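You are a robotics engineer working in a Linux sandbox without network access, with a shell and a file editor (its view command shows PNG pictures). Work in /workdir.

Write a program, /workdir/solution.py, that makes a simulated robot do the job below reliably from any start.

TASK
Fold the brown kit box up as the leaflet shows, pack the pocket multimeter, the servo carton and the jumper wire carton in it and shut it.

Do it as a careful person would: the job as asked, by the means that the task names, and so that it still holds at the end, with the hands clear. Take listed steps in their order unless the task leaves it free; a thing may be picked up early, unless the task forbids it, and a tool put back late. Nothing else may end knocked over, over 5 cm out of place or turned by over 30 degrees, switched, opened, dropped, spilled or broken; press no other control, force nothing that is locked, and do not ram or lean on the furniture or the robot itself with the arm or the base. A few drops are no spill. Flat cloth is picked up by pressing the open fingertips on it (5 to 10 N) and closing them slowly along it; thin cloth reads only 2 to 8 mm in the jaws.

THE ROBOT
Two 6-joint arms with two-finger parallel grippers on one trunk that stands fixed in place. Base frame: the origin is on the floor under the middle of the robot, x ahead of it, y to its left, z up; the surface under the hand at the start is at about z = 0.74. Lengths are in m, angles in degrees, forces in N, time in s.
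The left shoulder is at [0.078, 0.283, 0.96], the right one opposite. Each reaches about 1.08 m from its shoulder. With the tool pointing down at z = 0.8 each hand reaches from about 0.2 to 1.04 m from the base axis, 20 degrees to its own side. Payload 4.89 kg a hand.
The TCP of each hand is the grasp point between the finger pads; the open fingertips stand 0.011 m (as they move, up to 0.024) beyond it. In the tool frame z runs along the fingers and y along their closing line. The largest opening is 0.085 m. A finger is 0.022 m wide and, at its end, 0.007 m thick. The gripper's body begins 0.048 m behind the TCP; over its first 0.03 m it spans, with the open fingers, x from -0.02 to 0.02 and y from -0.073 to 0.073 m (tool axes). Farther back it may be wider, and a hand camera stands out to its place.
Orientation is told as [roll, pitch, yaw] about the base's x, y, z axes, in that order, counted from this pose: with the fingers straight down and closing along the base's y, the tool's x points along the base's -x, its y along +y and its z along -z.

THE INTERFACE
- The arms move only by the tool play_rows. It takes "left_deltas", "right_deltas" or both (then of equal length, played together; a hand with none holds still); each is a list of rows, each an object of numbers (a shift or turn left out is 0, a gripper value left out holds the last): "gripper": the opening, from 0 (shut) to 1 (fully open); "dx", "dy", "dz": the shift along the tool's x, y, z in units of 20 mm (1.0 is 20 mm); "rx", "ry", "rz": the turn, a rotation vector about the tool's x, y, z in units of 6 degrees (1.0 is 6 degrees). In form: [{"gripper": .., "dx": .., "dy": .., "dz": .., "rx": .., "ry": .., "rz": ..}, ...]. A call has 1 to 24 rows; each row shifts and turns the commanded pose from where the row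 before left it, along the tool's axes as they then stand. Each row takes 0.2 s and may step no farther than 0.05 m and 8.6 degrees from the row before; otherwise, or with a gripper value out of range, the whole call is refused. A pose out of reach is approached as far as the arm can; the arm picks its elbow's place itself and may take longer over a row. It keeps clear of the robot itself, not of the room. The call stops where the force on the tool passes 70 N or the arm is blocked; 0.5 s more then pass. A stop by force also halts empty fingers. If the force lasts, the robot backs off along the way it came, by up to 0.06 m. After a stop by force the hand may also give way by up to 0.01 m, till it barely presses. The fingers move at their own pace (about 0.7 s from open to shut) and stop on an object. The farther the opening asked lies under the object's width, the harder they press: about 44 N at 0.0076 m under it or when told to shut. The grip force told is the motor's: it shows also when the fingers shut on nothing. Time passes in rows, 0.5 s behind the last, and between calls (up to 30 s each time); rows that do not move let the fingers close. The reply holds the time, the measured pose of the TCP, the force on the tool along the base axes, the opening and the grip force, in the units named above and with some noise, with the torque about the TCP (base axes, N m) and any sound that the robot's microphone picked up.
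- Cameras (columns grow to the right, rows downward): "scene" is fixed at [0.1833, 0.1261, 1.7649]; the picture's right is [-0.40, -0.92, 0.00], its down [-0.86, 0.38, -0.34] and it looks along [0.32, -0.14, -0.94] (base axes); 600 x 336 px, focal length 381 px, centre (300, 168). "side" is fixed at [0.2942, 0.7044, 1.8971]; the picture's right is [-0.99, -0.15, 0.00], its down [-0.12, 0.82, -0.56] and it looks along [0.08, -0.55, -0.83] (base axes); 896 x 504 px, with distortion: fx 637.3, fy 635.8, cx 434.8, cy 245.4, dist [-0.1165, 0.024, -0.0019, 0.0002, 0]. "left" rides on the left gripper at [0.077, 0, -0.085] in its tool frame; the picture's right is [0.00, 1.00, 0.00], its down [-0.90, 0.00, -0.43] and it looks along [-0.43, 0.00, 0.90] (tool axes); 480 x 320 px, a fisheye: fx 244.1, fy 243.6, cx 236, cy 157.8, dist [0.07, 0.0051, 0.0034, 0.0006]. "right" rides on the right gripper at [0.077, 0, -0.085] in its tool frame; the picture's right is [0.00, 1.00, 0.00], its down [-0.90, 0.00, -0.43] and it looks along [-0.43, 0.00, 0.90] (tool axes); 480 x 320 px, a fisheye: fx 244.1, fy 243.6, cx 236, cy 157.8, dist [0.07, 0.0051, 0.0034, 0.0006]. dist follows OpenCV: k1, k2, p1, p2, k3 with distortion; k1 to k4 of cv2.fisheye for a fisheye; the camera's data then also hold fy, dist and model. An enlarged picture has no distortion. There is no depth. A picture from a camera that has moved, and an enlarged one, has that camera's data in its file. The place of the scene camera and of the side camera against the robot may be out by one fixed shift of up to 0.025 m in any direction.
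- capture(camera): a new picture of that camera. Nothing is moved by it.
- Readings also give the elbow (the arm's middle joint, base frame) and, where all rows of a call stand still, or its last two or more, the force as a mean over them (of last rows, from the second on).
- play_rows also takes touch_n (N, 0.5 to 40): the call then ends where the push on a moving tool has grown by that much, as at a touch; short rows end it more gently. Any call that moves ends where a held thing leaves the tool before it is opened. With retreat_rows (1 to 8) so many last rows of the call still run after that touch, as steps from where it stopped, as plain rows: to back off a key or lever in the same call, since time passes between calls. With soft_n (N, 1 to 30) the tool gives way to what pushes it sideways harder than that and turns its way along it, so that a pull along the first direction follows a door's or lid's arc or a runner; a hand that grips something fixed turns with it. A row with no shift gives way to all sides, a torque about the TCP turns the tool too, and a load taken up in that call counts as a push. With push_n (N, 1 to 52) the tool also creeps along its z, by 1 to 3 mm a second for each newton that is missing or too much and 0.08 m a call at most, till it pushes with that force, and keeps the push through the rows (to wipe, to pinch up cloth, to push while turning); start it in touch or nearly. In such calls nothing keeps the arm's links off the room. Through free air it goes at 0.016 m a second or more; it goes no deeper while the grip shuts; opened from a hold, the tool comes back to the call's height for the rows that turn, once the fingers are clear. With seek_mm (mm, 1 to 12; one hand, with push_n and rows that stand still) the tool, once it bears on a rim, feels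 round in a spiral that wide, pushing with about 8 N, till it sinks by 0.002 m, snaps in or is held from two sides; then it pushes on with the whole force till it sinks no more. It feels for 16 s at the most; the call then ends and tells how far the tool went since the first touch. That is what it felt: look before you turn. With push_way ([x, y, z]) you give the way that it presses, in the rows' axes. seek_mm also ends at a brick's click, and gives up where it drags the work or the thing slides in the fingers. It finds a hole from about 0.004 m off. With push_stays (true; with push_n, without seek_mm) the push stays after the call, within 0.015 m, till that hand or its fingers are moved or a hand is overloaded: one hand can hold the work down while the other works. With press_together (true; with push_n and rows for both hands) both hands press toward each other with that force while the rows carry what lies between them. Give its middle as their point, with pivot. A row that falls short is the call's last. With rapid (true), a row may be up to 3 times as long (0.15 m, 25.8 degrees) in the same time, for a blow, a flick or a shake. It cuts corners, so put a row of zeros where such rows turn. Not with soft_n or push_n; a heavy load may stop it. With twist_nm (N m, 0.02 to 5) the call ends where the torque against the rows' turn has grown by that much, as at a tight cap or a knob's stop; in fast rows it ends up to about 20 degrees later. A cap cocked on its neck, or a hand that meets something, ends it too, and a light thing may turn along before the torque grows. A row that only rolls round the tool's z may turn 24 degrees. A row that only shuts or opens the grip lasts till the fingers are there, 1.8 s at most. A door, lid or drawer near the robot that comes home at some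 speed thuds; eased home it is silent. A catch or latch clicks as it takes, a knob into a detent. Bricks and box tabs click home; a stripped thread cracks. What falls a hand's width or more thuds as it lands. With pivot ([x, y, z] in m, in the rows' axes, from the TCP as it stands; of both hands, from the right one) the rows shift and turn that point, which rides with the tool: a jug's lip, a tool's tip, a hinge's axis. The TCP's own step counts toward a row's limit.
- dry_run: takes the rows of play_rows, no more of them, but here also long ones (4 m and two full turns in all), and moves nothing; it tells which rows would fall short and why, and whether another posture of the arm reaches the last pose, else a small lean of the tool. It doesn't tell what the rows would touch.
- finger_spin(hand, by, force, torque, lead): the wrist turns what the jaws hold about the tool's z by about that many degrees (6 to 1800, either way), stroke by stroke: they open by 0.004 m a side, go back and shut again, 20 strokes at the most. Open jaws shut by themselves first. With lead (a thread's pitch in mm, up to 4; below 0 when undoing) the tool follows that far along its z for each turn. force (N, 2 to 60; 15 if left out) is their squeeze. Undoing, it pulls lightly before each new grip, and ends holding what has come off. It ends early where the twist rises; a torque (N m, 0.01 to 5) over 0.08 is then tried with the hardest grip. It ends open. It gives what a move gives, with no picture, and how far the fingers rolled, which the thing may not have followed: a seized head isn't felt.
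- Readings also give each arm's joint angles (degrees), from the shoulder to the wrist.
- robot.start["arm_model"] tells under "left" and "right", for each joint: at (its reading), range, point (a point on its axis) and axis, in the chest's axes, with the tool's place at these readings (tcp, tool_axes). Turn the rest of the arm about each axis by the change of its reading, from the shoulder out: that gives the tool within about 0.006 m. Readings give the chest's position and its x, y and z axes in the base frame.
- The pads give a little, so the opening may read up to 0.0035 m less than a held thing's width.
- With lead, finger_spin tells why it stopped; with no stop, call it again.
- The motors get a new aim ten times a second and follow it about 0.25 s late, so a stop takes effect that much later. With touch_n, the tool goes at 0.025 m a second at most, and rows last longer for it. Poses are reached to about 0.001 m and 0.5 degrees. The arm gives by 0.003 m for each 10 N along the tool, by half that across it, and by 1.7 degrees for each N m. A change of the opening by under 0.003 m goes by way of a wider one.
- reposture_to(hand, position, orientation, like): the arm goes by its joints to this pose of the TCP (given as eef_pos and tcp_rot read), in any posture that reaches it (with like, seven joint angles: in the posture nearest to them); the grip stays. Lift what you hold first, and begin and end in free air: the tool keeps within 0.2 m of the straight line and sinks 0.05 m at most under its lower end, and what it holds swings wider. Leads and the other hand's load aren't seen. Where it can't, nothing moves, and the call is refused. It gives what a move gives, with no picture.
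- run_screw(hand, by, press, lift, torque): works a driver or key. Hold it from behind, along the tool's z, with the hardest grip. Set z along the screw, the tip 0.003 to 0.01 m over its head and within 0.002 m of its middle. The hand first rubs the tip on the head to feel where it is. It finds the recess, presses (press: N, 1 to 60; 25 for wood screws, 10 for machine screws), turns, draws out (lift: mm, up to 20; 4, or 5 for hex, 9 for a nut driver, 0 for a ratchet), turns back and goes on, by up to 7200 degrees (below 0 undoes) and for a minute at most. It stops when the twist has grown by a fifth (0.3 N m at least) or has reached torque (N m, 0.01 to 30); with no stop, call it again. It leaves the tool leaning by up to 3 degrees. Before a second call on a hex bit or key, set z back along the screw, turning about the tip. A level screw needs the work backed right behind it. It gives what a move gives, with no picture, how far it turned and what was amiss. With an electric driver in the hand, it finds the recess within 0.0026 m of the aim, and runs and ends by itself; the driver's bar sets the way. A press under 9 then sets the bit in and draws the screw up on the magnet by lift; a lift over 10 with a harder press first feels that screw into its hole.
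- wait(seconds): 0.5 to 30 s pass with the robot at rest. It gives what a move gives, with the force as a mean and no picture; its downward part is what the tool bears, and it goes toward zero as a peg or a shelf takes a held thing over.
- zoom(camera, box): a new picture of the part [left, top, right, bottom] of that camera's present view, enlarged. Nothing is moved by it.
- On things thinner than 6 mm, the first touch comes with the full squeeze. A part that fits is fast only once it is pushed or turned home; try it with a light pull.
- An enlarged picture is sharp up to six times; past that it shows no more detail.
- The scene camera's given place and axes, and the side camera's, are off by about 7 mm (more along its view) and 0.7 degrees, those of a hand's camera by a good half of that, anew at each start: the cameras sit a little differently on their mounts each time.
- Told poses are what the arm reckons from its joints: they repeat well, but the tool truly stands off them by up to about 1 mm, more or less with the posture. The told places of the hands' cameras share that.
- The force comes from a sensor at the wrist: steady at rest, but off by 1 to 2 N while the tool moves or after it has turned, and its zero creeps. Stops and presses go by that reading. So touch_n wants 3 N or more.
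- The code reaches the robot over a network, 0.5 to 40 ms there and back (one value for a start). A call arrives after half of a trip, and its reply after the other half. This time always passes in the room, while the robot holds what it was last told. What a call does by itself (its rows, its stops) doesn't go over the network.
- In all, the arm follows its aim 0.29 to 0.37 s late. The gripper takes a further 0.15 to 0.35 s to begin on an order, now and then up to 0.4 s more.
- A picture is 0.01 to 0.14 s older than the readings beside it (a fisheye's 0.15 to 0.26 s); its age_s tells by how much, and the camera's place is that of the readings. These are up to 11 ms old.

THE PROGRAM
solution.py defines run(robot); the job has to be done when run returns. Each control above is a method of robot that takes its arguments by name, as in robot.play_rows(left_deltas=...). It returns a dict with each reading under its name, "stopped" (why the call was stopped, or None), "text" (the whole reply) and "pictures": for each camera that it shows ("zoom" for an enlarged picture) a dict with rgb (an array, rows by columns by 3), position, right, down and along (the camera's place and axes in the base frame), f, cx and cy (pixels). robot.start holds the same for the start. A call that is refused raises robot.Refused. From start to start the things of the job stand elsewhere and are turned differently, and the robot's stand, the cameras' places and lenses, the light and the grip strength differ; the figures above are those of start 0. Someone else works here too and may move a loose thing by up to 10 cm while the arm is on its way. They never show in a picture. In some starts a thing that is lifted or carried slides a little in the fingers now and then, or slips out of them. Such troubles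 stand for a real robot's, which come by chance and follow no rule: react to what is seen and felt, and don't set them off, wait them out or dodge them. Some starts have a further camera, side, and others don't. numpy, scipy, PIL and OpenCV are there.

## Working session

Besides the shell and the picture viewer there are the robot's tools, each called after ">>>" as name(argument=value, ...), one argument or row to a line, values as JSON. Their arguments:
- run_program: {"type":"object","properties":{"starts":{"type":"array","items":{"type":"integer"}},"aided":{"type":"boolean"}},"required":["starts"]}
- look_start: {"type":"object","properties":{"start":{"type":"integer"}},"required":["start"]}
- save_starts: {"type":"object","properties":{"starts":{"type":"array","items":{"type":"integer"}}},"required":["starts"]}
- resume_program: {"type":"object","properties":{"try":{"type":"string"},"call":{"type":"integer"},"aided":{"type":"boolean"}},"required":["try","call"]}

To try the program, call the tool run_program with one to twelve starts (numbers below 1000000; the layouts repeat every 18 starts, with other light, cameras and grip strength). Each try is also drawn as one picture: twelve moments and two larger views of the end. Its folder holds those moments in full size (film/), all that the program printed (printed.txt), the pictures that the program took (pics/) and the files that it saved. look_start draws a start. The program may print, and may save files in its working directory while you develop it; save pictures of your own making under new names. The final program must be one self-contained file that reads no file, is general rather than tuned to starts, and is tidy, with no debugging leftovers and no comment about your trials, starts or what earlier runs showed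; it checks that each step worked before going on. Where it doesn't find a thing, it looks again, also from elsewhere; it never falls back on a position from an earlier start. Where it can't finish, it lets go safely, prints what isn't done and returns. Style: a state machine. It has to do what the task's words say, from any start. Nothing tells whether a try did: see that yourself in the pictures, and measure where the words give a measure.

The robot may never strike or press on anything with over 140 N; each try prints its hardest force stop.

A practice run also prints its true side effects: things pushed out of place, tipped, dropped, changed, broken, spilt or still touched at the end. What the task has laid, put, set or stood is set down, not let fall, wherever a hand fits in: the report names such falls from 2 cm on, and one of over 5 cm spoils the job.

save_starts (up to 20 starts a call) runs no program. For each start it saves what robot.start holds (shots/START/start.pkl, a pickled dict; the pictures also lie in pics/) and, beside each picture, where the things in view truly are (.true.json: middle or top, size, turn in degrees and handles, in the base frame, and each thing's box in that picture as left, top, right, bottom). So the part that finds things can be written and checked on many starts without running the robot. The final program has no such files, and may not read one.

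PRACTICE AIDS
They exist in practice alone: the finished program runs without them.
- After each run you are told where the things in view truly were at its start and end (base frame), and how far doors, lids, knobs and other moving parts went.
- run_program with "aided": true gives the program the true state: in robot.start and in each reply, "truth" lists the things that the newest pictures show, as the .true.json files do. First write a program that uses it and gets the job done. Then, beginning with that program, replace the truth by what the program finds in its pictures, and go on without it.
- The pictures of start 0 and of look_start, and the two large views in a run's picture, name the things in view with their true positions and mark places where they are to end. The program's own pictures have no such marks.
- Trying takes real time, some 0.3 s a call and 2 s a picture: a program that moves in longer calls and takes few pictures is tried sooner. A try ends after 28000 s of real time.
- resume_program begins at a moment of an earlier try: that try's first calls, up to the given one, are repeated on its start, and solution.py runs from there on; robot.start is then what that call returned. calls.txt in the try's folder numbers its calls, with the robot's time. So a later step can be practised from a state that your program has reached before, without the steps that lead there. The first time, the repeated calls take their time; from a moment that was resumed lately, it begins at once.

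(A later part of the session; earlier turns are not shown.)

View /tmp/m.png

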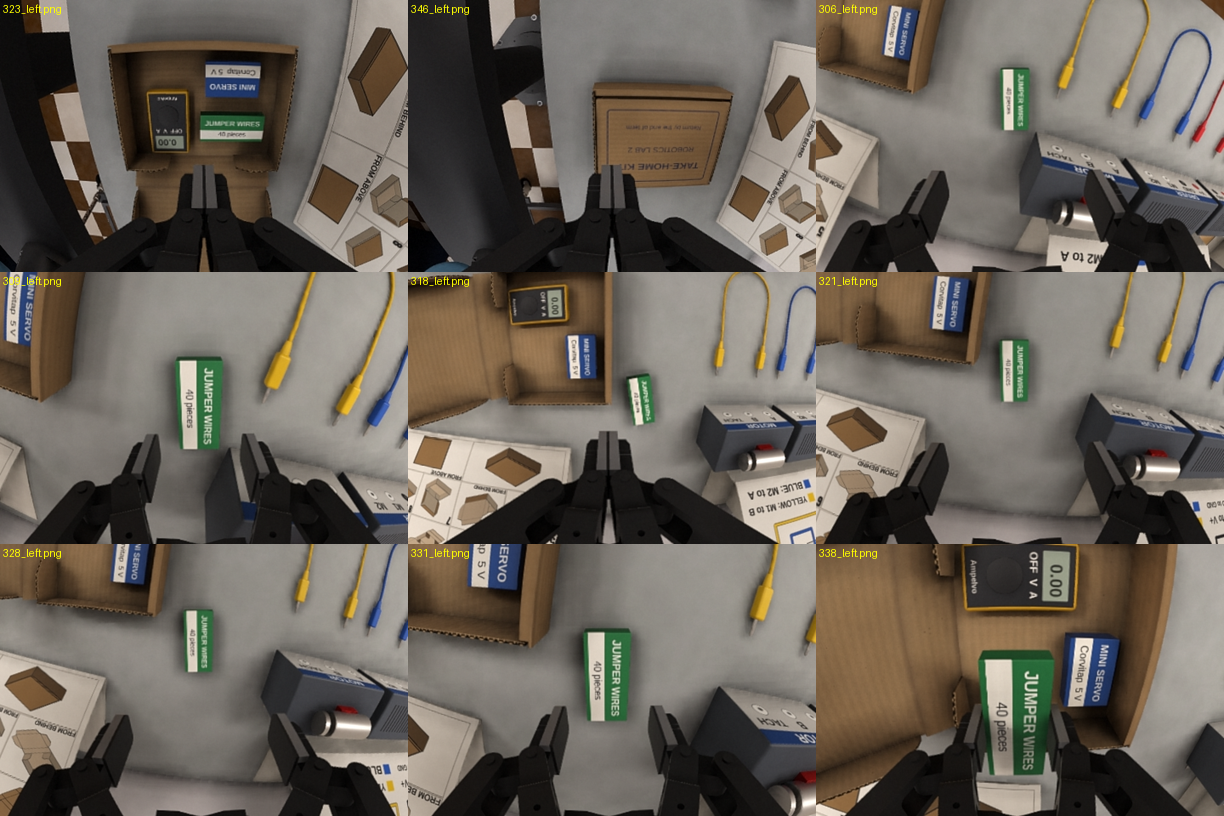

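>>> run_program(
  starts=[126,127,128,129,130,131,2016,3127,40238,51349,62450,73561],
)

```text
start 126: the program ran to its end; ended at 612 s after 301 calls; force stops 0; side effects: none; picture: runs/076_start126/film.png
truly, at the start (base frame, m): brown kit box middle [0.416, -0.117, 0.741], turned 162.0 degrees; pocket multimeter middle [0.303, 0.266, 0.748], turned -105.0 degrees; brown kit box inside top [0.416, -0.118, 0.743], turned 162.0 degrees; servo carton middle [0.414, 0.177, 0.75], turned 75.0 degrees; jumper wire carton middle [0.548, 0.143, 0.748], turned -132.0 degrees; wiring chart middle [0.747, 0.585, 0.915], turned -90.0 degrees; yellow patch plug middle [0.45, 0.328, 0.746], turned -90.0 degrees; yellow patch plug middle [0.45, 0.418, 0.746], turned -90.0 degrees; brown kit box left back ear middle [0.504, -0.255, 0.741], turned to 0.0 degrees (shut 90.0, open 0.0); brown kit box left side middle [0.536, -0.154, 0.741], turned to 0.0 degrees (shut 90.0, open 0.0); blue patch plug middle [0.45, 0.473, 0.746], turned -90.0 degrees; box leaflet middle [0.729, -0.027, 0.873], turned -87.0 degrees; brown kit box left lid wing middle [0.463, -0.351, 0.741], turned to 0.0 degrees (shut 90.0, open 0.0); brown kit box left front ear middle [0.568, -0.052, 0.741], turned to -0.0 degrees (shut 90.0, open 0.0); brown kit box back wall middle [0.384, -0.217, 0.741], turned to -0.0 degrees (shut 90.0, open 0.0); blue patch plug middle [0.45, 0.563, 0.746], turned -90.0 degrees
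truly, at the end (base frame, m): brown kit box middle [0.439, -0.029, 0.741], turned 180.0 degrees; brown kit box inside top [0.439, -0.031, 0.743], turned 180.0 degrees; servo carton middle [0.477, 0.008, 0.753], turned 0.0 degrees; jumper wire carton middle [0.481, -0.06, 0.751], turned 0.0 degrees; brown kit box wall top middle [0.44, 0.049, 0.79], turned to 87.4 degrees (shut 90.0, open 0.0); brown kit box right front ear middle [0.367, 0.049, 0.766], turned to 89.6 degrees (shut 90.0, open 0.0); brown kit box lid middle [0.439, -0.037, 0.79], turned to 92.0 degrees (shut 90.0, open 0.0); brown kit box right lid wing middle [0.344, -0.033, 0.772], turned to 94.4 degrees (shut 90.0, open 0.0); brown kit box lid flap middle [0.44, 0.041, 0.772], turned to 87.0 degrees (shut 90.0, open 0.0); brown kit box right side middle [0.338, -0.029, 0.766], turned to 89.9 degrees (shut 90.0, open 0.0); brown kit box inner wall middle [0.44, 0.045, 0.766], turned to 92.3 degrees (shut 90.0, open 0.0); brown kit box front wall middle [0.44, 0.052, 0.766], turned to 89.4 degrees (shut 90.0, open 0.0); brown kit box right back ear middle [0.365, -0.108, 0.765], turned to 89.4 degrees (shut 90.0, open 0.0); brown kit box left front ear middle [0.512, 0.049, 0.766], turned to 89.6 degrees (shut 90.0, open 0.0); brown kit box back wall middle [0.439, -0.112, 0.766], turned to 87.3 degrees (shut 90.0, open 0.0); brown kit box left lid wing middle [0.535, -0.034, 0.772], turned to 94.3 degrees (shut 90.0, open 0.0)
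truly, parts that move: brown kit box left back ear turns from 90 (shut) to 0 (open) degrees: 0 at the start, -46.7 to 171.6 on the way, 89.4 at the end; brown kit box left side turns from 90 (shut) to 0 (open) degrees: 0 at the start, 0 to 151.3 on the way, 89.2 at the end; brown kit box left lid wing turns from 90 (shut) to 0 (open) degrees: 0 at the start, 0 to 159.8 on the way, 94.3 at the end; brown kit box left front ear turns from 90 (shut) to 0 (open) degrees: -0 at the start, -46.7 to 167.5 on the way, 89.6 at the end; brown kit box back wall turns from 90 (shut) to 0 (open) degrees: -0 at the start, -0.1 to 90.5 on the way, 87.3 at the end; brown kit box lid turns from 90 (shut) to 0 (open) degrees: 0 at the start, -1.9 to 92 on the way, 92 at the end; brown kit box inner wall turns from 90 (shut) to 0 (open) degrees: 0 at the start, 0 to 110.3 on the way, 92.3 at the end; brown kit box right front ear turns from 90 (shut) to 0 (open) degrees: -0 at the start, -57.3 to 165 on the way, 89.6 at the end
The box is folded, packed and shut.

start 127: the program ran to its end; ended at 724 s after 362 calls; force stops 0; side effects: none; picture: runs/076_start127/film.png
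truly, at the start (base frame, m): brown kit box middle [0.419, -0.158, 0.741], turned -179.0 degrees; pocket multimeter middle [0.335, 0.196, 0.748], turned -55.0 degrees; brown kit box inside top [0.419, -0.159, 0.743], turned -179.0 degrees; servo carton middle [0.467, 0.133, 0.75], turned -90.0 degrees; jumper wire carton middle [0.609, 0.196, 0.748], turned -159.0 degrees; brown kit box left back ear middle [0.547, -0.26, 0.741], turned to 0.0 degrees (shut 90.0, open 0.0); brown kit box left lid wing middle [0.539, -0.365, 0.741], turned to 0.0 degrees (shut 90.0, open 0.0); brown kit box left side middle [0.545, -0.155, 0.741], turned to 0.0 degrees (shut 90.0, open 0.0); box leaflet middle [0.718, -0.078, 0.873], turned -96.0 degrees; brown kit box back wall middle [0.421, -0.263, 0.741], turned to -0.0 degrees (shut 90.0, open 0.0); wiring chart middle [0.747, 0.535, 0.915], turned -90.0 degrees; brown kit box lid middle [0.423, -0.364, 0.741], turned to 0.0 degrees (shut 90.0, open 0.0); yellow patch plug middle [0.45, 0.278, 0.746], turned -90.0 degrees; yellow patch plug middle [0.45, 0.368, 0.746], turned -90.0 degrees; brown kit box left front ear middle [0.542, -0.048, 0.741], turned to -0.0 degrees (shut 90.0, open 0.0); brown kit box lid flap middle [0.425, -0.46, 0.741], turned to 0.0 degrees (shut 90.0, open 0.0)
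truly, at the end (base frame, m): brown kit box middle [0.421, -0.03, 0.741], turned 180.0 degrees; pocket multimeter middle [0.376, -0.051, 0.751], turned 0.0 degrees; brown kit box inside top [0.421, -0.031, 0.743], turned 180.0 degrees; servo carton middle [0.457, 0.007, 0.753], turned 180.0 degrees; jumper wire carton middle [0.46, -0.059, 0.751], turned 180.0 degrees; brown kit box wall top middle [0.421, 0.049, 0.79], turned to 89.2 degrees (shut 90.0, open 0.0); brown kit box right front ear middle [0.349, 0.049, 0.766], turned to 89.6 degrees (shut 90.0, open 0.0); brown kit box lid middle [0.421, -0.037, 0.79], turned to 92.1 degrees (shut 90.0, open 0.0); brown kit box right lid wing middle [0.325, -0.033, 0.772], turned to 94.9 degrees (shut 90.0, open 0.0); brown kit box lid flap middle [0.421, 0.041, 0.771], turned to 87.1 degrees (shut 90.0, open 0.0); brown kit box right side middle [0.319, -0.029, 0.766], turned to 90.0 degrees (shut 90.0, open 0.0); brown kit box inner wall middle [0.421, 0.045, 0.766], turned to 90.3 degrees (shut 90.0, open 0.0); brown kit box front wall middle [0.421, 0.052, 0.766], turned to 89.4 degrees (shut 90.0, open 0.0); brown kit box right back ear middle [0.346, -0.108, 0.765], turned to 89.4 degrees (shut 90.0, open 0.0); brown kit box left front ear middle [0.493, 0.048, 0.766], turned to 89.6 degrees (shut 90.0, open 0.0); brown kit box back wall middle [0.42, -0.112, 0.766], turned to 87.3 degrees (shut 90.0, open 0.0)
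truly, parts that move: brown kit box left back ear turns from 90 (shut) to 0 (open) degrees: 0 at the start, -53.8 to 172 on the way, 89.4 at the end; brown kit box left lid wing turns from 90 (shut) to 0 (open) degrees: 0 at the start, 0 to 159.5 on the way, 94.1 at the end; brown kit box left side turns from 90 (shut) to 0 (open) degrees: 0 at the start, 0 to 153.2 on the way, 89.2 at the end; brown kit box back wall turns from 90 (shut) to 0 (open) degrees: -0 at the start, -0.6 to 90.5 on the way, 87.3 at the end; brown kit box lid turns from 90 (shut) to 0 (open) degrees: 0 at the start, -1.8 to 92.1 on the way, 92.1 at the end; brown kit box left front ear turns from 90 (shut) to 0 (open) degrees: -0 at the start, -53.8 to 167.3 on the way, 89.6 at the end; brown kit box lid flap turns from 90 (shut) to 0 (open) degrees: 0 at the start, 0 to 112.9 on the way, 87.1 at the end; brown kit box right back ear turns from 90 (shut) to 0 (open) degrees: 0 at the start, -59.5 to 172 on the way, 89.4 at the end
pick: a move was stopped: stopped in row 3 (left hand): the held thing left the tool; the commanded pose is now the measured one
pick: the pocket multimeter is no longer under the hand
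pick: the jumper wire carton is not between the fingers
The box is folded, packed and shut.

start 128: the program ran to its end; ended at 592 s after 302 calls; force stops 0; side effects: none; picture: runs/076_start128/film.png
truly, at the start (base frame, m): brown kit box middle [0.382, -0.068, 0.741], turned -161.0 degrees; pocket multimeter middle [0.287, 0.152, 0.748], turned 160.0 degrees; brown kit box inside top [0.383, -0.07, 0.743], turned -161.0 degrees; servo carton middle [0.41, 0.188, 0.75], turned -165.0 degrees; jumper wire carton middle [0.512, 0.15, 0.748], turned 125.0 degrees; wiring chart middle [0.697, 0.585, 0.915], turned -90.0 degrees; box leaflet middle [0.695, -0.09, 0.873], turned -90.0 degrees; brown kit box left back ear middle [0.535, -0.126, 0.741], turned to 0.0 degrees (shut 90.0, open 0.0); brown kit box left side middle [0.501, -0.027, 0.741], turned to 0.0 degrees (shut 90.0, open 0.0); brown kit box left lid wing middle [0.56, -0.228, 0.741], turned to 0.0 degrees (shut 90.0, open 0.0); brown kit box back wall middle [0.417, -0.168, 0.741], turned to -0.0 degrees (shut 90.0, open 0.0); brown kit box left front ear middle [0.466, 0.075, 0.741], turned to -0.0 degrees (shut 90.0, open 0.0); yellow patch plug middle [0.4, 0.418, 0.746], turned -90.0 degrees; blue patch plug middle [0.4, 0.473, 0.746], turned -90.0 degrees; brown kit box lid middle [0.45, -0.263, 0.741], turned to 0.0 degrees (shut 90.0, open 0.0); yellow patch plug middle [0.4, 0.328, 0.746], turned -90.0 degrees
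truly, at the end (base frame, m): brown kit box middle [0.413, -0.028, 0.741], turned 180.0 degrees; pocket multimeter middle [0.368, -0.05, 0.751], turned 179.0 degrees; brown kit box inside top [0.413, -0.03, 0.743], turned 180.0 degrees; servo carton middle [0.449, 0.011, 0.753], turned 180.0 degrees; jumper wire carton middle [0.453, -0.058, 0.751], turned -180.0 degrees; brown kit box wall top middle [0.413, 0.05, 0.79], turned to 88.6 degrees (shut 90.0, open 0.0); brown kit box right front ear middle [0.341, 0.051, 0.766], turned to 89.6 degrees (shut 90.0, open 0.0); brown kit box lid middle [0.413, -0.035, 0.79], turned to 91.9 degrees (shut 90.0, open 0.0); brown kit box right lid wing middle [0.317, -0.032, 0.772], turned to 94.4 degrees (shut 90.0, open 0.0); brown kit box lid flap middle [0.413, 0.042, 0.772], turned to 87.5 degrees (shut 90.0, open 0.0); brown kit box right side middle [0.311, -0.028, 0.766], turned to 89.9 degrees (shut 90.0, open 0.0); brown kit box inner wall middle [0.413, 0.047, 0.766], turned to 90.7 degrees (shut 90.0, open 0.0); brown kit box front wall middle [0.413, 0.054, 0.766], turned to 89.4 degrees (shut 90.0, open 0.0); brown kit box right back ear middle [0.338, -0.106, 0.765], turned to 89.4 degrees (shut 90.0, open 0.0); brown kit box left front ear middle [0.486, 0.05, 0.766], turned to 89.6 degrees (shut 90.0, open 0.0); brown kit box back wall middle [0.412, -0.111, 0.766], turned to 87.3 degrees (shut 90.0, open 0.0)
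truly, parts that move: brown kit box left back ear turns from 90 (shut) to 0 (open) degrees: 0 at the start, -52.6 to 171.7 on the way, 89.4 at the end; brown kit box left side turns from 90 (shut) to 0 (open) degrees: 0 at the start, 0 to 152.9 on the way, 89.2 at the end; brown kit box left lid wing turns from 90 (shut) to 0 (open) degrees: 0 at the start, 0 to 160.4 on the way, 94.8 at the end; brown kit box back wall turns from 90 (shut) to 0 (open) degrees: -0 at the start, -0.7 to 90.5 on the way, 87.3 at the end; brown kit box left front ear turns from 90 (shut) to 0 (open) degrees: -0 at the start, -52.6 to 164.2 on the way, 89.6 at the end; brown kit box lid turns from 90 (shut) to 0 (open) degrees: 0 at the start, -2 to 92 on the way, 91.9 at the end; brown kit box front wall turns from 90 (shut) to 0 (open) degrees: -0 at the start, -0.1 to 90.5 on the way, 89.4 at the end; brown kit box wall top turns from 90 (shut) to 0 (open) degrees: -0 at the start, -0.1 to 97.4 on the way, 88.6 at the end
The box is folded, packed and shut.

start 129: the program ran to its end; ended at 629 s after 311 calls; force stops 0; side effects: none; picture: runs/076_start129/film.png
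truly, at the start (base frame, m): brown kit box middle [0.398, -0.194, 0.741], turned 168.0 degrees; pocket multimeter middle [0.301, 0.061, 0.748], turned -98.0 degrees; brown kit box inside top [0.398, -0.196, 0.743], turned 168.0 degrees; servo carton middle [0.4, 0.117, 0.75], turned 111.0 degrees; jumper wire carton middle [0.584, 0.049, 0.748], turned 50.0 degrees; box leaflet middle [0.677, -0.257, 0.873], turned -89.0 degrees; brown kit box left back ear middle [0.5, -0.323, 0.741], turned to 0.0 degrees (shut 90.0, open 0.0); brown kit box left lid wing middle [0.468, -0.423, 0.741], turned to 0.0 degrees (shut 90.0, open 0.0); brown kit box left side middle [0.521, -0.22, 0.741], turned to 0.0 degrees (shut 90.0, open 0.0); yellow patch plug middle [0.399, 0.228, 0.746], turned -90.0 degrees; brown kit box inner wall middle [0.432, -0.037, 0.741], turned to 0.0 degrees (shut 90.0, open 0.0); brown kit box back wall middle [0.377, -0.298, 0.741], turned to -0.0 degrees (shut 90.0, open 0.0); brown kit box lid middle [0.356, -0.396, 0.741], turned to 0.0 degrees (shut 90.0, open 0.0); brown kit box wall top middle [0.426, -0.064, 0.741], turned to -0.0 degrees (shut 90.0, open 0.0); brown kit box left front ear middle [0.543, -0.115, 0.741], turned to -0.0 degrees (shut 90.0, open 0.0); brown kit box front wall middle [0.42, -0.091, 0.741], turned to -0.0 degrees (shut 90.0, open 0.0)
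truly, at the end (base frame, m): brown kit box middle [0.388, -0.099, 0.741], turned 180.0 degrees; pocket multimeter middle [0.343, -0.121, 0.751], turned 180.0 degrees; brown kit box inside top [0.388, -0.101, 0.743], turned 180.0 degrees; servo carton middle [0.425, -0.062, 0.753], turned 0.0 degrees; jumper wire carton middle [0.429, -0.129, 0.751], turned 179.0 degrees; brown kit box wall top middle [0.388, -0.02, 0.79], turned to 87.8 degrees (shut 90.0, open 0.0); brown kit box right front ear middle [0.316, -0.02, 0.766], turned to 89.6 degrees (shut 90.0, open 0.0); brown kit box lid middle [0.388, -0.106, 0.791], turned to 91.9 degrees (shut 90.0, open 0.0); brown kit box right lid wing middle [0.292, -0.102, 0.772], turned to 94.6 degrees (shut 90.0, open 0.0); brown kit box lid flap middle [0.388, -0.029, 0.772], turned to 87.6 degrees (shut 90.0, open 0.0); brown kit box right side middle [0.286, -0.098, 0.766], turned to 89.3 degrees (shut 90.0, open 0.0); brown kit box inner wall middle [0.388, -0.024, 0.766], turned to 91.3 degrees (shut 90.0, open 0.0); brown kit box front wall middle [0.388, -0.017, 0.766], turned to 89.4 degrees (shut 90.0, open 0.0); brown kit box right back ear middle [0.313, -0.177, 0.766], turned to 89.4 degrees (shut 90.0, open 0.0); brown kit box left front ear middle [0.461, -0.021, 0.766], turned to 89.6 degrees (shut 90.0, open 0.0); brown kit box back wall middle [0.387, -0.182, 0.766], turned to 87.3 degrees (shut 90.0, open 0.0)
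truly, parts that move: brown kit box left back ear turns from 90 (shut) to 0 (open) degrees: 0 at the start, -46.7 to 170.5 on the way, 89.4 at the end; brown kit box left lid wing turns from 90 (shut) to 0 (open) degrees: 0 at the start, 0 to 159 on the way, 94 at the end; brown kit box left side turns from 90 (shut) to 0 (open) degrees: 0 at the start, 0 to 151.3 on the way, 89.8 at the end; brown kit box inner wall turns from 90 (shut) to 0 (open) degrees: 0 at the start, 0 to 109.4 on the way, 91.3 at the end; brown kit box back wall turns from 90 (shut) to 0 (open) degrees: -0 at the start, -0.9 to 90.5 on the way, 87.3 at the end; brown kit box lid turns from 90 (shut) to 0 (open) degrees: 0 at the start, -1.8 to 91.9 on the way, 91.9 at the end; brown kit box wall top turns from 90 (shut) to 0 (open) degrees: -0 at the start, -0.1 to 98.5 on the way, 87.8 at the end; brown kit box left front ear turns from 90 (shut) to 0 (open) degrees: -0 at the start, -46.8 to 167.2 on the way, 89.6 at the end
The box is folded, packed and shut.

start 130: the program ran to its end; ended at 639 s after 311 calls; force stops 0; side effects: none; picture: runs/076_start130/film.png
truly, at the start (base frame, m): brown kit box middle [0.415, -0.209, 0.741], turned 152.0 degrees; pocket multimeter middle [0.326, 0.06, 0.748], turned -15.0 degrees; brown kit box inside top [0.414, -0.21, 0.743], turned 152.0 degrees; servo carton middle [0.41, 0.056, 0.75], turned 103.0 degrees; jumper wire carton middle [0.572, 0.022, 0.748], turned -112.0 degrees; box leaflet middle [0.736, -0.315, 0.873], turned -88.0 degrees; brown kit box left back ear middle [0.477, -0.36, 0.741], turned to 0.0 degrees (shut 90.0, open 0.0); brown kit box left side middle [0.526, -0.267, 0.741], turned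 to 0.0 degrees (shut 90.0, open 0.0); brown kit box left lid wing middle [0.419, -0.448, 0.741], turned to 0.0 degrees (shut 90.0, open 0.0); brown kit box back wall middle [0.366, -0.302, 0.741], turned to -0.0 degrees (shut 90.0, open 0.0); brown kit box left front ear middle [0.576, -0.172, 0.741], turned to -0.0 degrees (shut 90.0, open 0.0); yellow patch plug middle [0.449, 0.178, 0.746], turned -90.0 degrees; brown kit box lid middle [0.319, -0.391, 0.741], turned to -0.0 degrees (shut 90.0, open 0.0); brown kit box front wall middle [0.465, -0.115, 0.741], turned to -0.0 degrees (shut 90.0, open 0.0); brown kit box inner wall middle [0.49, -0.067, 0.741], turned to -0.0 degrees (shut 90.0, open 0.0); brown kit box wall top middle [0.477, -0.091, 0.741], turned to -0.0 degrees (shut 90.0, open 0.0)
truly, at the end (base frame, m): brown kit box middle [0.446, -0.111, 0.741], turned 179.0 degrees; pocket multimeter middle [0.402, -0.136, 0.751], turned -1.0 degrees; brown kit box inside top [0.446, -0.113, 0.743], turned 179.0 degrees; servo carton middle [0.483, -0.074, 0.753], turned -1.0 degrees; jumper wire carton middle [0.486, -0.143, 0.751], turned -1.0 degrees; brown kit box wall top middle [0.447, -0.033, 0.79], turned to 87.5 degrees (shut 90.0, open 0.0); brown kit box right front ear middle [0.374, -0.032, 0.766], turned to 89.6 degrees (shut 90.0, open 0.0); brown kit box lid middle [0.446, -0.118, 0.791], turned to 91.9 degrees (shut 90.0, open 0.0); brown kit box right lid wing middle [0.351, -0.114, 0.772], turned to 94.7 degrees (shut 90.0, open 0.0); brown kit box lid flap middle [0.447, -0.041, 0.772], turned to 87.6 degrees (shut 90.0, open 0.0); brown kit box right side middle [0.344, -0.11, 0.766], turned to 89.2 degrees (shut 90.0, open 0.0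); brown kit box inner wall middle [0.447, -0.036, 0.766], turned to 91.6 degrees (shut 90.0, open 0.0); brown kit box front wall middle [0.447, -0.029, 0.766], turned to 89.4 degrees (shut 90.0, open 0.0); brown kit box right back ear middle [0.371, -0.189, 0.766], turned to 89.4 degrees (shut 90.0, open 0.0); brown kit box left front ear middle [0.519, -0.033, 0.766], turned to 89.6 degrees (shut 90.0, open 0.0); brown kit box back wall middle [0.445, -0.194, 0.766], turned to 87.3 degrees (shut 90.0, open 0.0)
truly, parts that move: brown kit box left back ear turns from 90 (shut) to 0 (open) degrees: 0 at the start, -49.7 to 170.2 on the way, 89.4 at the end; brown kit box left side turns from 90 (shut) to 0 (open) degrees: 0 at the start, 0 to 152.1 on the way, 89.8 at the end; brown kit box left lid wing turns from 90 (shut) to 0 (open) degrees: 0 at the start, 0 to 158.7 on the way, 93.9 at the end; brown kit box back wall turns from 90 (shut) to 0 (open) degrees: -0 at the start, -0.6 to 90.5 on the way, 87.3 at the end; brown kit box left front ear turns from 90 (shut) to 0 (open) degrees: -0 at the start, -49.7 to 166.3 on the way, 89.6 at the end; brown kit box lid turns from 90 (shut) to 0 (open) degrees: -0 at the start, -1.9 to 91.9 on the way, 91.9 at the end; brown kit box front wall turns from 90 (shut) to 0 (open) degrees: -0 at the start, -0.1 to 90.5 on the way, 89.4 at the end; brown kit box inner wall turns from 90 (shut) to 0 (open) degrees: -0 at the start, -0 to 109.3 on the way, 91.6 at the end
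The box is folded, packed and shut.

start 131: the program ran to its end; ended at 621 s after 309 calls; force stops 0; side effects: none; picture: runs/076_start131/film.png
truly, at the start (base frame, m): brown kit box middle [0.377, -0.204, 0.741], turned -161.0 degrees; pocket multimeter middle [0.279, 0.069, 0.748], turned 25.0 degrees; brown kit box inside top [0.378, -0.205, 0.743], turned -161.0 degrees; servo carton middle [0.274, 0.176, 0.75], turned 152.0 degrees; jumper wire carton middle [0.49, 0.107, 0.748], turned 42.0 degrees; brown kit box left back ear middle [0.53, -0.263, 0.741], turned to 0.0 degrees (shut 90.0, open 0.0); brown kit box left lid wing middle [0.553, -0.365, 0.741], turned to 0.0 degrees (shut 90.0, open 0.0); box leaflet middle [0.676, -0.121, 0.873], turned -85.0 degrees; brown kit box left side middle [0.496, -0.164, 0.741], turned to 0.0 degrees (shut 90.0, open 0.0); brown kit box lid middle [0.443, -0.399, 0.741], turned to 0.0 degrees (shut 90.0, open 0.0); brown kit box back wall middle [0.411, -0.304, 0.741], turned to -0.0 degrees (shut 90.0, open 0.0); yellow patch plug middle [0.399, 0.228, 0.746], turned -90.0 degrees; brown kit box lid flap middle [0.474, -0.49, 0.741], turned to 0.0 degrees (shut 90.0, open 0.0); yellow patch plug middle [0.399, 0.318, 0.746], turned -90.0 degrees; brown kit box left front ear middle [0.462, -0.062, 0.741], turned to -0.0 degrees (shut 90.0, open 0.0); brown kit box right lid wing middle [0.335, -0.439, 0.741], turned to 0.0 degrees (shut 90.0, open 0.0)
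truly, at the end (base frame, m): brown kit box middle [0.382, -0.071, 0.741], turned 179.0 degrees; pocket multimeter middle [0.338, -0.093, 0.751], turned -1.0 degrees; brown kit box inside top [0.382, -0.073, 0.743], turned 179.0 degrees; servo carton middle [0.42, -0.031, 0.753], turned 179.0 degrees; jumper wire carton middle [0.423, -0.101, 0.751], turned 179.0 degrees; brown kit box wall top middle [0.383, 0.008, 0.79], turned to 88.6 degrees (shut 90.0, open 0.0); brown kit box right front ear middle [0.31, 0.008, 0.766], turned to 89.6 degrees (shut 90.0, open 0.0); brown kit box lid middle [0.382, -0.078, 0.79], turned to 91.9 degrees (shut 90.0, open 0.0); brown kit box right lid wing middle [0.286, -0.074, 0.772], turned to 93.9 degrees (shut 90.0, open 0.0); brown kit box lid flap middle [0.383, -0.001, 0.772], turned to 87.5 degrees (shut 90.0, open 0.0); brown kit box right side middle [0.28, -0.07, 0.766], turned to 89.2 degrees (shut 90.0, open 0.0); brown kit box inner wall middle [0.383, 0.004, 0.766], turned to 90.6 degrees (shut 90.0, open 0.0); brown kit box front wall middle [0.383, 0.011, 0.766], turned to 89.4 degrees (shut 90.0, open 0.0); brown kit box right back ear middle [0.306, -0.149, 0.766], turned to 89.4 degrees (shut 90.0, open 0.0); brown kit box left front ear middle [0.455, 0.007, 0.765], turned to 89.6 degrees (shut 90.0, open 0.0); brown kit box back wall middle [0.381, -0.154, 0.766], turned to 87.3 degrees (shut 90.0, open 0.0)
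truly, parts that move: brown kit box left back ear turns from 90 (shut) to 0 (open) degrees: 0 at the start, -48.2 to 171.3 on the way, 89.4 at the end; brown kit box left lid wing turns from 90 (shut) to 0 (open) degrees: 0 at the start, 0 to 160.4 on the way, 94.6 at the end; brown kit box left side turns from 90 (shut) to 0 (open) degrees: 0 at the start, 0 to 151.7 on the way, 90.2 at the end; brown kit box lid turns from 90 (shut) to 0 (open) degrees: 0 at the start, -1.8 to 92 on the way, 91.9 at the end; brown kit box back wall turns from 90 (shut) to 0 (open) degrees: -0 at the start, -1.4 to 90.5 on the way, 87.3 at the end; brown kit box lid flap turns from 90 (shut) to 0 (open) degrees: 0 at the start, 0 to 115.4 on the way, 87.5 at the end; brown kit box left front ear turns from 90 (shut) to 0 (open) degrees: -0 at the start, -48.3 to 168 on the way, 89.6 at the end; brown kit box right lid wing turns from 90 (shut) to 0 (open) degrees: 0 at the start, 0 to 159.3 on the way, 93.9 at the end
The box is folded, packed and shut.

start 2016: the program ran to its end; ended at 665 s after 327 calls; force stops 0; side effects: none; picture: runs/076_start2016/film.png
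truly, at the start (base frame, m): brown kit box middle [0.416, -0.117, 0.741], turned 162.0 degrees; pocket multimeter middle [0.303, 0.266, 0.748], turned -105.0 degrees; brown kit box inside top [0.416, -0.118, 0.743], turned 162.0 degrees; servo carton middle [0.414, 0.177, 0.75], turned 75.0 degrees; jumper wire carton middle [0.548, 0.143, 0.748], turned -132.0 degrees; wiring chart middle [0.747, 0.585, 0.915], turned -90.0 degrees; brown kit box left back ear middle [0.504, -0.255, 0.741], turned to 0.0 degrees (shut 90.0, open 0.0); box leaflet middle [0.729, -0.027, 0.873], turned -87.0 degrees; brown kit box left side middle [0.536, -0.154, 0.741], turned to 0.0 degrees (shut 90.0, open 0.0); brown kit box left lid wing middle [0.463, -0.351, 0.741], turned to 0.0 degrees (shut 90.0, open 0.0); yellow patch plug middle [0.45, 0.328, 0.746], turned -90.0 degrees; yellow patch plug middle [0.45, 0.418, 0.746], turned -90.0 degrees; brown kit box left front ear middle [0.568, -0.052, 0.741], turned to -0.0 degrees (shut 90.0, open 0.0); blue patch plug middle [0.45, 0.473, 0.746], turned -90.0 degrees; brown kit box back wall middle [0.384, -0.217, 0.741], turned to -0.0 degrees (shut 90.0, open 0.0); brown kit box lid middle [0.354, -0.313, 0.741], turned to 0.0 degrees (shut 90.0, open 0.0)
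truly, at the end (base frame, m): brown kit box middle [0.445, -0.029, 0.741], turned 180.0 degrees; pocket multimeter middle [0.401, -0.054, 0.751], turned 180.0 degrees; brown kit box inside top [0.445, -0.031, 0.743], turned 180.0 degrees; servo carton middle [0.482, 0.007, 0.753], turned 0.0 degrees; jumper wire carton middle [0.486, -0.06, 0.751], turned 0.0 degrees; brown kit box wall top middle [0.445, 0.049, 0.79], turned to 88.7 degrees (shut 90.0, open 0.0); brown kit box right front ear middle [0.372, 0.049, 0.766], turned to 89.6 degrees (shut 90.0, open 0.0); brown kit box lid middle [0.445, -0.037, 0.79], turned to 92.0 degrees (shut 90.0, open 0.0); brown kit box right lid wing middle [0.349, -0.033, 0.772], turned to 93.8 degrees (shut 90.0, open 0.0); brown kit box lid flap middle [0.445, 0.041, 0.772], turned to 87.5 degrees (shut 90.0, open 0.0); brown kit box right side middle [0.343, -0.029, 0.766], turned to 89.2 degrees (shut 90.0, open 0.0); brown kit box inner wall middle [0.445, 0.045, 0.766], turned to 90.5 degrees (shut 90.0, open 0.0); brown kit box front wall middle [0.445, 0.052, 0.766], turned to 89.4 degrees (shut 90.0, open 0.0); brown kit box right back ear middle [0.369, -0.108, 0.766], turned to 89.4 degrees (shut 90.0, open 0.0); brown kit box left front ear middle [0.517, 0.049, 0.766], turned to 89.6 degrees (shut 90.0, open 0.0); brown kit box back wall middle [0.444, -0.112, 0.766], turned to 87.3 degrees (shut 90.0, open 0.0)
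truly, parts that move: brown kit box left back ear turns from 90 (shut) to 0 (open) degrees: 0 at the start, -49.4 to 169.8 on the way, 89.4 at the end; brown kit box left side turns from 90 (shut) to 0 (open) degrees: 0 at the start, 0 to 152 on the way, 89.6 at the end; brown kit box left lid wing turns from 90 (shut) to 0 (open) degrees: 0 at the start, 0 to 157.9 on the way, 93.1 at the end; brown kit box left front ear turns from 90 (shut) to 0 (open) degrees: -0 at the start, -49.4 to 166.8 on the way, 89.6 at the end; brown kit box back wall turns from 90 (shut) to 0 (open) degrees: -0 at the start, -1.4 to 90.6 on the way, 87.3 at the end; brown kit box lid turns from 90 (shut) to 0 (open) degrees: 0 at the start, -1.8 to 92 on the way, 92 at the end; brown kit box inner wall turns from 90 (shut) to 0 (open) degrees: 0 at the start, 0 to 108.8 on the way, 90.5 at the end; brown kit box right front ear turns from 90 (shut) to 0 (open) degrees: -0 at the start, -57.7 to 165.5 on the way, 89.6 at the end
roll: the inner wall did not roll down
The box is folded, packed and shut.

start 3127: the program ran to its end; ended at 622 s after 310 calls; force stops 0; side effects: none; picture: runs/076_start3127/film.png
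truly, at the start (base frame, m): brown kit box middle [0.51, -0.166, 0.741], turned 170.0 degrees; pocket multimeter middle [0.378, 0.19, 0.748], turned -130.0 degrees; brown kit box inside top [0.51, -0.167, 0.743], turned 170.0 degrees; servo carton middle [0.505, 0.122, 0.75], turned 179.0 degrees; jumper wire carton middle [0.723, 0.144, 0.748], turned -111.0 degrees; yellow patch plug middle [0.5, 0.278, 0.746], turned -90.0 degrees; yellow patch plug middle [0.5, 0.368, 0.746], turned -90.0 degrees; blue patch plug middle [0.5, 0.423, 0.746], turned -90.0 degrees; brown kit box back wall middle [0.491, -0.27, 0.741], turned to -0.0 degrees (shut 90.0, open 0.0); yellow patch lead middle [0.399, 0.323, 0.743]; brown kit box left side middle [0.634, -0.188, 0.741], turned to 0.0 degrees (shut 90.0, open 0.0); brown kit box left back ear middle [0.614, -0.292, 0.741], turned to 0.0 degrees (shut 90.0, open 0.0); wiring chart middle [0.797, 0.535, 0.915], turned -90.0 degrees; box leaflet middle [0.781, -0.162, 0.873], turned -93.0 degrees; brown kit box right side middle [0.386, -0.143, 0.741], turned to 0.0 degrees (shut 90.0, open 0.0); brown kit box right back ear middle [0.368, -0.246, 0.741], turned to 0.0 degrees (shut 90.0, open 0.0)
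truly, at the end (base frame, m): brown kit box middle [0.49, -0.028, 0.741], turned 180.0 degrees; pocket multimeter middle [0.445, -0.051, 0.751], turned 180.0 degrees; brown kit box inside top [0.49, -0.03, 0.743], turned 180.0 degrees; servo carton middle [0.526, 0.007, 0.753], turned 180.0 degrees; jumper wire carton middle [0.53, -0.058, 0.751], turned 0.0 degrees; brown kit box wall top middle [0.491, 0.05, 0.79], turned to 88.9 degrees (shut 90.0, open 0.0); brown kit box right front ear middle [0.418, 0.051, 0.766], turned to 89.6 degrees (shut 90.0, open 0.0); brown kit box lid middle [0.49, -0.035, 0.791], turned to 91.9 degrees (shut 90.0, open 0.0); brown kit box right lid wing middle [0.394, -0.031, 0.772], turned to 93.5 degrees (shut 90.0, open 0.0); brown kit box lid flap middle [0.491, 0.042, 0.772], turned to 87.6 degrees (shut 90.0, open 0.0); brown kit box right side middle [0.389, -0.028, 0.766], turned to 90.0 degrees (shut 90.0, open 0.0); brown kit box inner wall middle [0.491, 0.047, 0.766], turned to 90.3 degrees (shut 90.0, open 0.0); brown kit box front wall middle [0.491, 0.054, 0.766], turned to 89.4 degrees (shut 90.0, open 0.0); brown kit box right back ear middle [0.415, -0.106, 0.765], turned to 89.4 degrees (shut 90.0, open 0.0); brown kit box left front ear middle [0.563, 0.05, 0.766], turned to 89.6 degrees (shut 90.0, open 0.0); brown kit box back wall middle [0.49, -0.111, 0.766], turned to 87.3 degrees (shut 90.0, open 0.0)
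truly, parts that move: brown kit box back wall turns from 90 (shut) to 0 (open) degrees: -0 at the start, -0.9 to 90.5 on the way, 87.3 at the end; brown kit box left side turns from 90 (shut) to 0 (open) degrees: 0 at the start, 0 to 151.7 on the way, 89.9 at the end; brown kit box left back ear turns from 90 (shut) to 0 (open) degrees: 0 at the start, -48.3 to 169.2 on the way, 89.4 at the end; brown kit box right side turns from 90 (shut) to 0 (open) degrees: 0 at the start, 0 to 152.4 on the way, 90 at the end; brown kit box right back ear turns from 90 (shut) to 0 (open) degrees: 0 at the start, -51.2 to 172 on the way, 89.4 at the end; brown kit box lid turns from 90 (shut) to 0 (open) degrees: 0 at the start, -1.7 to 91.9 on the way, 91.9 at the end; brown kit box front wall turns from 90 (shut) to 0 (open) degrees: -0 at the start, -0.1 to 90.5 on the way, 89.4 at the end; brown kit box right lid wing turns from 90 (shut) to 0 (open) degrees: 0 at the start, 0 to 158.4 on the way, 93.5 at the end
The box is folded, packed and shut.

start 40238: the program ran to its end; ended at 622 s after 302 calls; force stops 0; side effects: none; picture: runs/076_start40238/film.png
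truly, at the start (base frame, m): brown kit box middle [0.451, -0.09, 0.741], turned 177.0 degrees; pocket multimeter middle [0.452, 0.201, 0.748], turned 61.0 degrees; brown kit box inside top [0.451, -0.092, 0.743], turned 177.0 degrees; servo carton middle [0.714, 0.157, 0.75], turned -145.0 degrees; jumper wire carton middle [0.605, 0.152, 0.748], turned -94.0 degrees; wiring chart middle [0.797, 0.535, 0.915], turned -90.0 degrees; brown kit box left back ear middle [0.571, -0.201, 0.741], turned to 0.0 degrees (shut 90.0, open 0.0); brown kit box left side middle [0.577, -0.096, 0.741], turned to 0.0 degrees (shut 90.0, open 0.0); brown kit box back wall middle [0.446, -0.196, 0.741], turned to -0.0 degrees (shut 90.0, open 0.0); blue patch plug middle [0.5, 0.423, 0.746], turned -90.0 degrees; yellow patch plug middle [0.5, 0.368, 0.746], turned -90.0 degrees; box leaflet middle [0.779, -0.122, 0.873], turned -93.0 degrees; brown kit box left lid wing middle [0.557, -0.305, 0.741], turned to 0.0 degrees (shut 90.0, open 0.0); blue patch plug middle [0.5, 0.513, 0.746], turned -90.0 degrees; yellow patch plug middle [0.5, 0.278, 0.746], turned -90.0 degrees; brown kit box lid middle [0.441, -0.296, 0.741], turned to 0.0 degrees (shut 90.0, open 0.0)
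truly, at the end (base frame, m): brown kit box middle [0.49, -0.03, 0.741], turned 180.0 degrees; pocket multimeter middle [0.444, -0.052, 0.751], turned 0.0 degrees; brown kit box inside top [0.49, -0.031, 0.743], turned 180.0 degrees; servo carton middle [0.526, 0.008, 0.753], turned 180.0 degrees; jumper wire carton middle [0.53, -0.06, 0.751], turned -1.0 degrees; brown kit box wall top middle [0.49, 0.049, 0.79], turned to 88.9 degrees (shut 90.0, open 0.0); brown kit box right front ear middle [0.418, 0.049, 0.766], turned to 89.6 degrees (shut 90.0, open 0.0); brown kit box lid middle [0.49, -0.037, 0.79], turned to 91.9 degrees (shut 90.0, open 0.0); brown kit box right lid wing middle [0.394, -0.033, 0.772], turned to 95.0 degrees (shut 90.0, open 0.0); brown kit box lid flap middle [0.49, 0.041, 0.772], turned to 87.5 degrees (shut 90.0, open 0.0); brown kit box right side middle [0.388, -0.029, 0.766], turned to 89.9 degrees (shut 90.0, open 0.0); brown kit box inner wall middle [0.49, 0.045, 0.766], turned to 90.3 degrees (shut 90.0, open 0.0); brown kit box front wall middle [0.49, 0.052, 0.766], turned to 89.4 degrees (shut 90.0, open 0.0); brown kit box right back ear middle [0.415, -0.108, 0.765], turned to 89.4 degrees (shut 90.0, open 0.0); brown kit box left front ear middle [0.562, 0.048, 0.766], turned to 89.6 degrees (shut 90.0, open 0.0); brown kit box back wall middle [0.489, -0.112, 0.766], turned to 87.3 degrees (shut 90.0, open 0.0)
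truly, parts that move: brown kit box left back ear turns from 90 (shut) to 0 (open) degrees: 0 at the start, -56.7 to 171 on the way, 89.4 at the end; brown kit box left side turns from 90 (shut) to 0 (open) degrees: 0 at the start, 0 to 154.1 on the way, 90 at the end; brown kit box back wall turns from 90 (shut) to 0 (open) degrees: -0 at the start, -0.9 to 90.5 on the way, 87.3 at the end; brown kit box left lid wing turns from 90 (shut) to 0 (open) degrees: 0 at the start, 0 to 159.9 on the way, 94.5 at the end; brown kit box lid turns from 90 (shut) to 0 (open) degrees: 0 at the start, -1.7 to 92 on the way, 91.9 at the end; brown kit box inner wall turns from 90 (shut) to 0 (open) degrees: -0 at the start, -0 to 109.1 on the way, 90.3 at the end; brown kit box right lid wing turns from 90 (shut) to 0 (open) degrees: 0 at the start, 0 to 160.7 on the way, 95 at the end; brown kit box right back ear turns from 90 (shut) to 0 (open) degrees: 0 at the start, -54 to 172 on the way, 89.4 at the end
The box is folded, packed and shut.

start 51349: the program ran to its end; ended at 627 s after 310 calls; force stops 0; side effects: none; picture: runs/076_start51349/film.png
truly, at the start (base frame, m): brown kit box middle [0.51, -0.166, 0.741], turned 170.0 degrees; pocket multimeter middle [0.378, 0.19, 0.748], turned -130.0 degrees; brown kit box inside top [0.51, -0.167, 0.743], turned 170.0 degrees; servo carton middle [0.505, 0.122, 0.75], turned 179.0 degrees; jumper wire carton middle [0.723, 0.144, 0.748], turned -111.0 degrees; brown kit box back wall middle [0.491, -0.27, 0.741], turned to -0.0 degrees (shut 90.0, open 0.0); brown kit box left back ear middle [0.614, -0.292, 0.741], turned to 0.0 degrees (shut 90.0, open 0.0); brown kit box left side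 middle [0.634, -0.188, 0.741], turned to 0.0 degrees (shut 90.0, open 0.0); box leaflet middle [0.781, -0.162, 0.873], turned -93.0 degrees; yellow patch plug middle [0.5, 0.278, 0.746], turned -90.0 degrees; wiring chart middle [0.797, 0.535, 0.915], turned -90.0 degrees; brown kit box lid middle [0.473, -0.368, 0.741], turned to 0.0 degrees (shut 90.0, open 0.0); brown kit box left lid wing middle [0.586, -0.392, 0.741], turned to 0.0 degrees (shut 90.0, open 0.0); brown kit box front wall middle [0.529, -0.061, 0.741], turned to -0.0 degrees (shut 90.0, open 0.0); brown kit box left front ear middle [0.653, -0.082, 0.741], turned to -0.0 degrees (shut 90.0, open 0.0); yellow patch plug middle [0.5, 0.368, 0.746], turned -90.0 degrees
truly, at the end (base frame, m): brown kit box middle [0.489, -0.03, 0.741], turned -180.0 degrees; pocket multimeter middle [0.446, -0.052, 0.751], turned -180.0 degrees; brown kit box inside top [0.489, -0.032, 0.743], turned -180.0 degrees; servo carton middle [0.525, 0.011, 0.753], turned -180.0 degrees; jumper wire carton middle [0.53, -0.06, 0.751], turned 0.0 degrees; brown kit box wall top middle [0.489, 0.048, 0.79], turned to 88.6 degrees (shut 90.0, open 0.0); brown kit box right front ear middle [0.417, 0.048, 0.766], turned to 89.6 degrees (shut 90.0, open 0.0); brown kit box lid middle [0.489, -0.038, 0.791], turned to 91.8 degrees (shut 90.0, open 0.0); brown kit box right lid wing middle [0.393, -0.034, 0.772], turned to 93.6 degrees (shut 90.0, open 0.0); brown kit box lid flap middle [0.489, 0.04, 0.772], turned to 87.6 degrees (shut 90.0, open 0.0); brown kit box right side middle [0.388, -0.031, 0.766], turned to 89.9 degrees (shut 90.0, open 0.0); brown kit box inner wall middle [0.489, 0.044, 0.766], turned to 90.5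 degrees (shut 90.0, open 0.0); brown kit box front wall middle [0.489, 0.051, 0.766], turned to 89.4 degrees (shut 90.0, open 0.0); brown kit box right back ear middle [0.415, -0.109, 0.765], turned to 89.4 degrees (shut 90.0, open 0.0); brown kit box left front ear middle [0.561, 0.048, 0.766], turned to 89.6 degrees (shut 90.0, open 0.0); brown kit box back wall middle [0.489, -0.113, 0.766], turned to 87.3 degrees (shut 90.0, open 0.0)
truly, parts that move: brown kit box back wall turns from 90 (shut) to 0 (open) degrees: -0 at the start, -0.8 to 90.5 on the way, 87.3 at the end; brown kit box left back ear turns from 90 (shut) to 0 (open) degrees: 0 at the start, -42.3 to 169.6 on the way, 89.4 at the end; brown kit box left side turns from 90 (shut) to 0 (open) degrees: 0 at the start, 0 to 150.1 on the way, 89.8 at the end; brown kit box lid turns from 90 (shut) to 0 (open) degrees: 0 at the start, -1.8 to 91.9 on the way, 91.8 at the end; brown kit box left lid wing turns from 90 (shut) to 0 (open) degrees: 0 at the start, 0 to 160 on the way, 94.4 at the end; brown kit box front wall turns from 90 (shut) to 0 (open) degrees: -0 at the start, -0.1 to 90.6 on the way, 89.4 at the end; brown kit box left front ear turns from 90 (shut) to 0 (open) degrees: -0 at the start, -42.3 to 166.5 on the way, 89.6 at the end; brown kit box right back ear turns from 90 (shut) to 0 (open) degrees: 0 at the start, -56 to 172 on the way, 89.4 at the end
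The box is folded, packed and shut.

start 62450: the program ran to its end; ended at 613 s after 302 calls; force stops 0; side effects: none; picture: runs/076_start62450/film.png
truly, at the start (base frame, m): brown kit box middle [0.451, -0.09, 0.741], turned 177.0 degrees; pocket multimeter middle [0.452, 0.201, 0.748], turned 61.0 degrees; brown kit box inside top [0.451, -0.091, 0.743], turned 177.0 degrees; servo carton middle [0.713, 0.157, 0.75], turned -145.0 degrees; jumper wire carton middle [0.605, 0.152, 0.748], turned -94.0 degrees; wiring chart middle [0.797, 0.535, 0.915], turned -90.0 degrees; blue patch plug middle [0.499, 0.423, 0.746], turned -90.0 degrees; yellow patch plug middle [0.499, 0.368, 0.746], turned -90.0 degrees; blue patch plug middle [0.499, 0.513, 0.746], turned -90.0 degrees; yellow patch plug middle [0.499, 0.278, 0.746], turned -90.0 degrees; brown kit box left back ear middle [0.572, -0.201, 0.741], turned to 0.0 degrees (shut 90.0, open 0.0); brown kit box back wall middle [0.446, -0.195, 0.741], turned to -0.0 degrees (shut 90.0, open 0.0); brown kit box left lid wing middle [0.557, -0.304, 0.741], turned to 0.0 degrees (shut 90.0, open 0.0); brown kit box left side middle [0.577, -0.096, 0.741], turned to 0.0 degrees (shut 90.0, open 0.0); brown kit box lid middle [0.441, -0.296, 0.741], turned to 0.0 degrees (shut 90.0, open 0.0); blue patch lead middle [0.399, 0.468, 0.743]
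truly, at the end (base frame, m): brown kit box middle [0.484, -0.03, 0.741], turned 180.0 degrees; pocket multimeter middle [0.44, -0.053, 0.751], turned 0.0 degrees; brown kit box inside top [0.484, -0.031, 0.743], turned 180.0 degrees; servo carton middle [0.522, 0.008, 0.753], turned 180.0 degrees; jumper wire carton middle [0.524, -0.06, 0.751], turned 0.0 degrees; brown kit box wall top middle [0.484, 0.049, 0.79], turned to 88.1 degrees (shut 90.0, open 0.0); brown kit box right front ear middle [0.412, 0.049, 0.766], turned to 89.6 degrees (shut 90.0, open 0.0); brown kit box lid middle [0.484, -0.037, 0.79], turned to 91.9 degrees (shut 90.0, open 0.0); brown kit box right lid wing middle [0.389, -0.033, 0.772], turned to 95.0 degrees (shut 90.0, open 0.0); brown kit box lid flap middle [0.484, 0.04, 0.772], turned to 87.5 degrees (shut 90.0, open 0.0); brown kit box right side middle [0.383, -0.03, 0.766], turned to 89.8 degrees (shut 90.0, open 0.0); brown kit box inner wall middle [0.484, 0.045, 0.766], turned to 91.1 degrees (shut 90.0, open 0.0); brown kit box front wall middle [0.484, 0.052, 0.766], turned to 89.4 degrees (shut 90.0, open 0.0); brown kit box right back ear middle [0.41, -0.108, 0.766], turned to 89.4 degrees (shut 90.0, open 0.0); brown kit box left front ear middle [0.557, 0.048, 0.766], turned to 89.6 degrees (shut 90.0, open 0.0); brown kit box back wall middle [0.484, -0.113, 0.766], turned to 87.3 degrees (shut 90.0, open 0.0)
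truly, parts that move: brown kit box left back ear turns from 90 (shut) to 0 (open) degrees: 0 at the start, -42.1 to 171.2 on the way, 89.4 at the end; brown kit box back wall turns from 90 (shut) to 0 (open) degrees: -0 at the start, -1.1 to 90.5 on the way, 87.3 at the end; brown kit box left lid wing turns from 90 (shut) to 0 (open) degrees: 0 at the start, 0 to 161.4 on the way, 95.8 at the end; brown kit box left side turns from 90 (shut) to 0 (open) degrees: 0 at the start, 0 to 150.1 on the way, 89.8 at the end; brown kit box lid turns from 90 (shut) to 0 (open) degrees: 0 at the start, -1.9 to 91.9 on the way, 91.9 at the end; brown kit box inner wall turns from 90 (shut) to 0 (open) degrees: -0 at the start, -0 to 108.6 on the way, 91.1 at the end; brown kit box right lid wing turns from 90 (shut) to 0 (open) degrees: 0 at the start, 0 to 160.3 on the way, 95 at the end; brown kit box right back ear turns from 90 (shut) to 0 (open) degrees: 0 at the start, -56.7 to 172 on the way, 89.4 at the end
The box is folded, packed and shut.

start 73561: the program ran to its end; ended at 621 s after 309 calls; force stops 0; side effects: none; picture: runs/076_start73561/film.png
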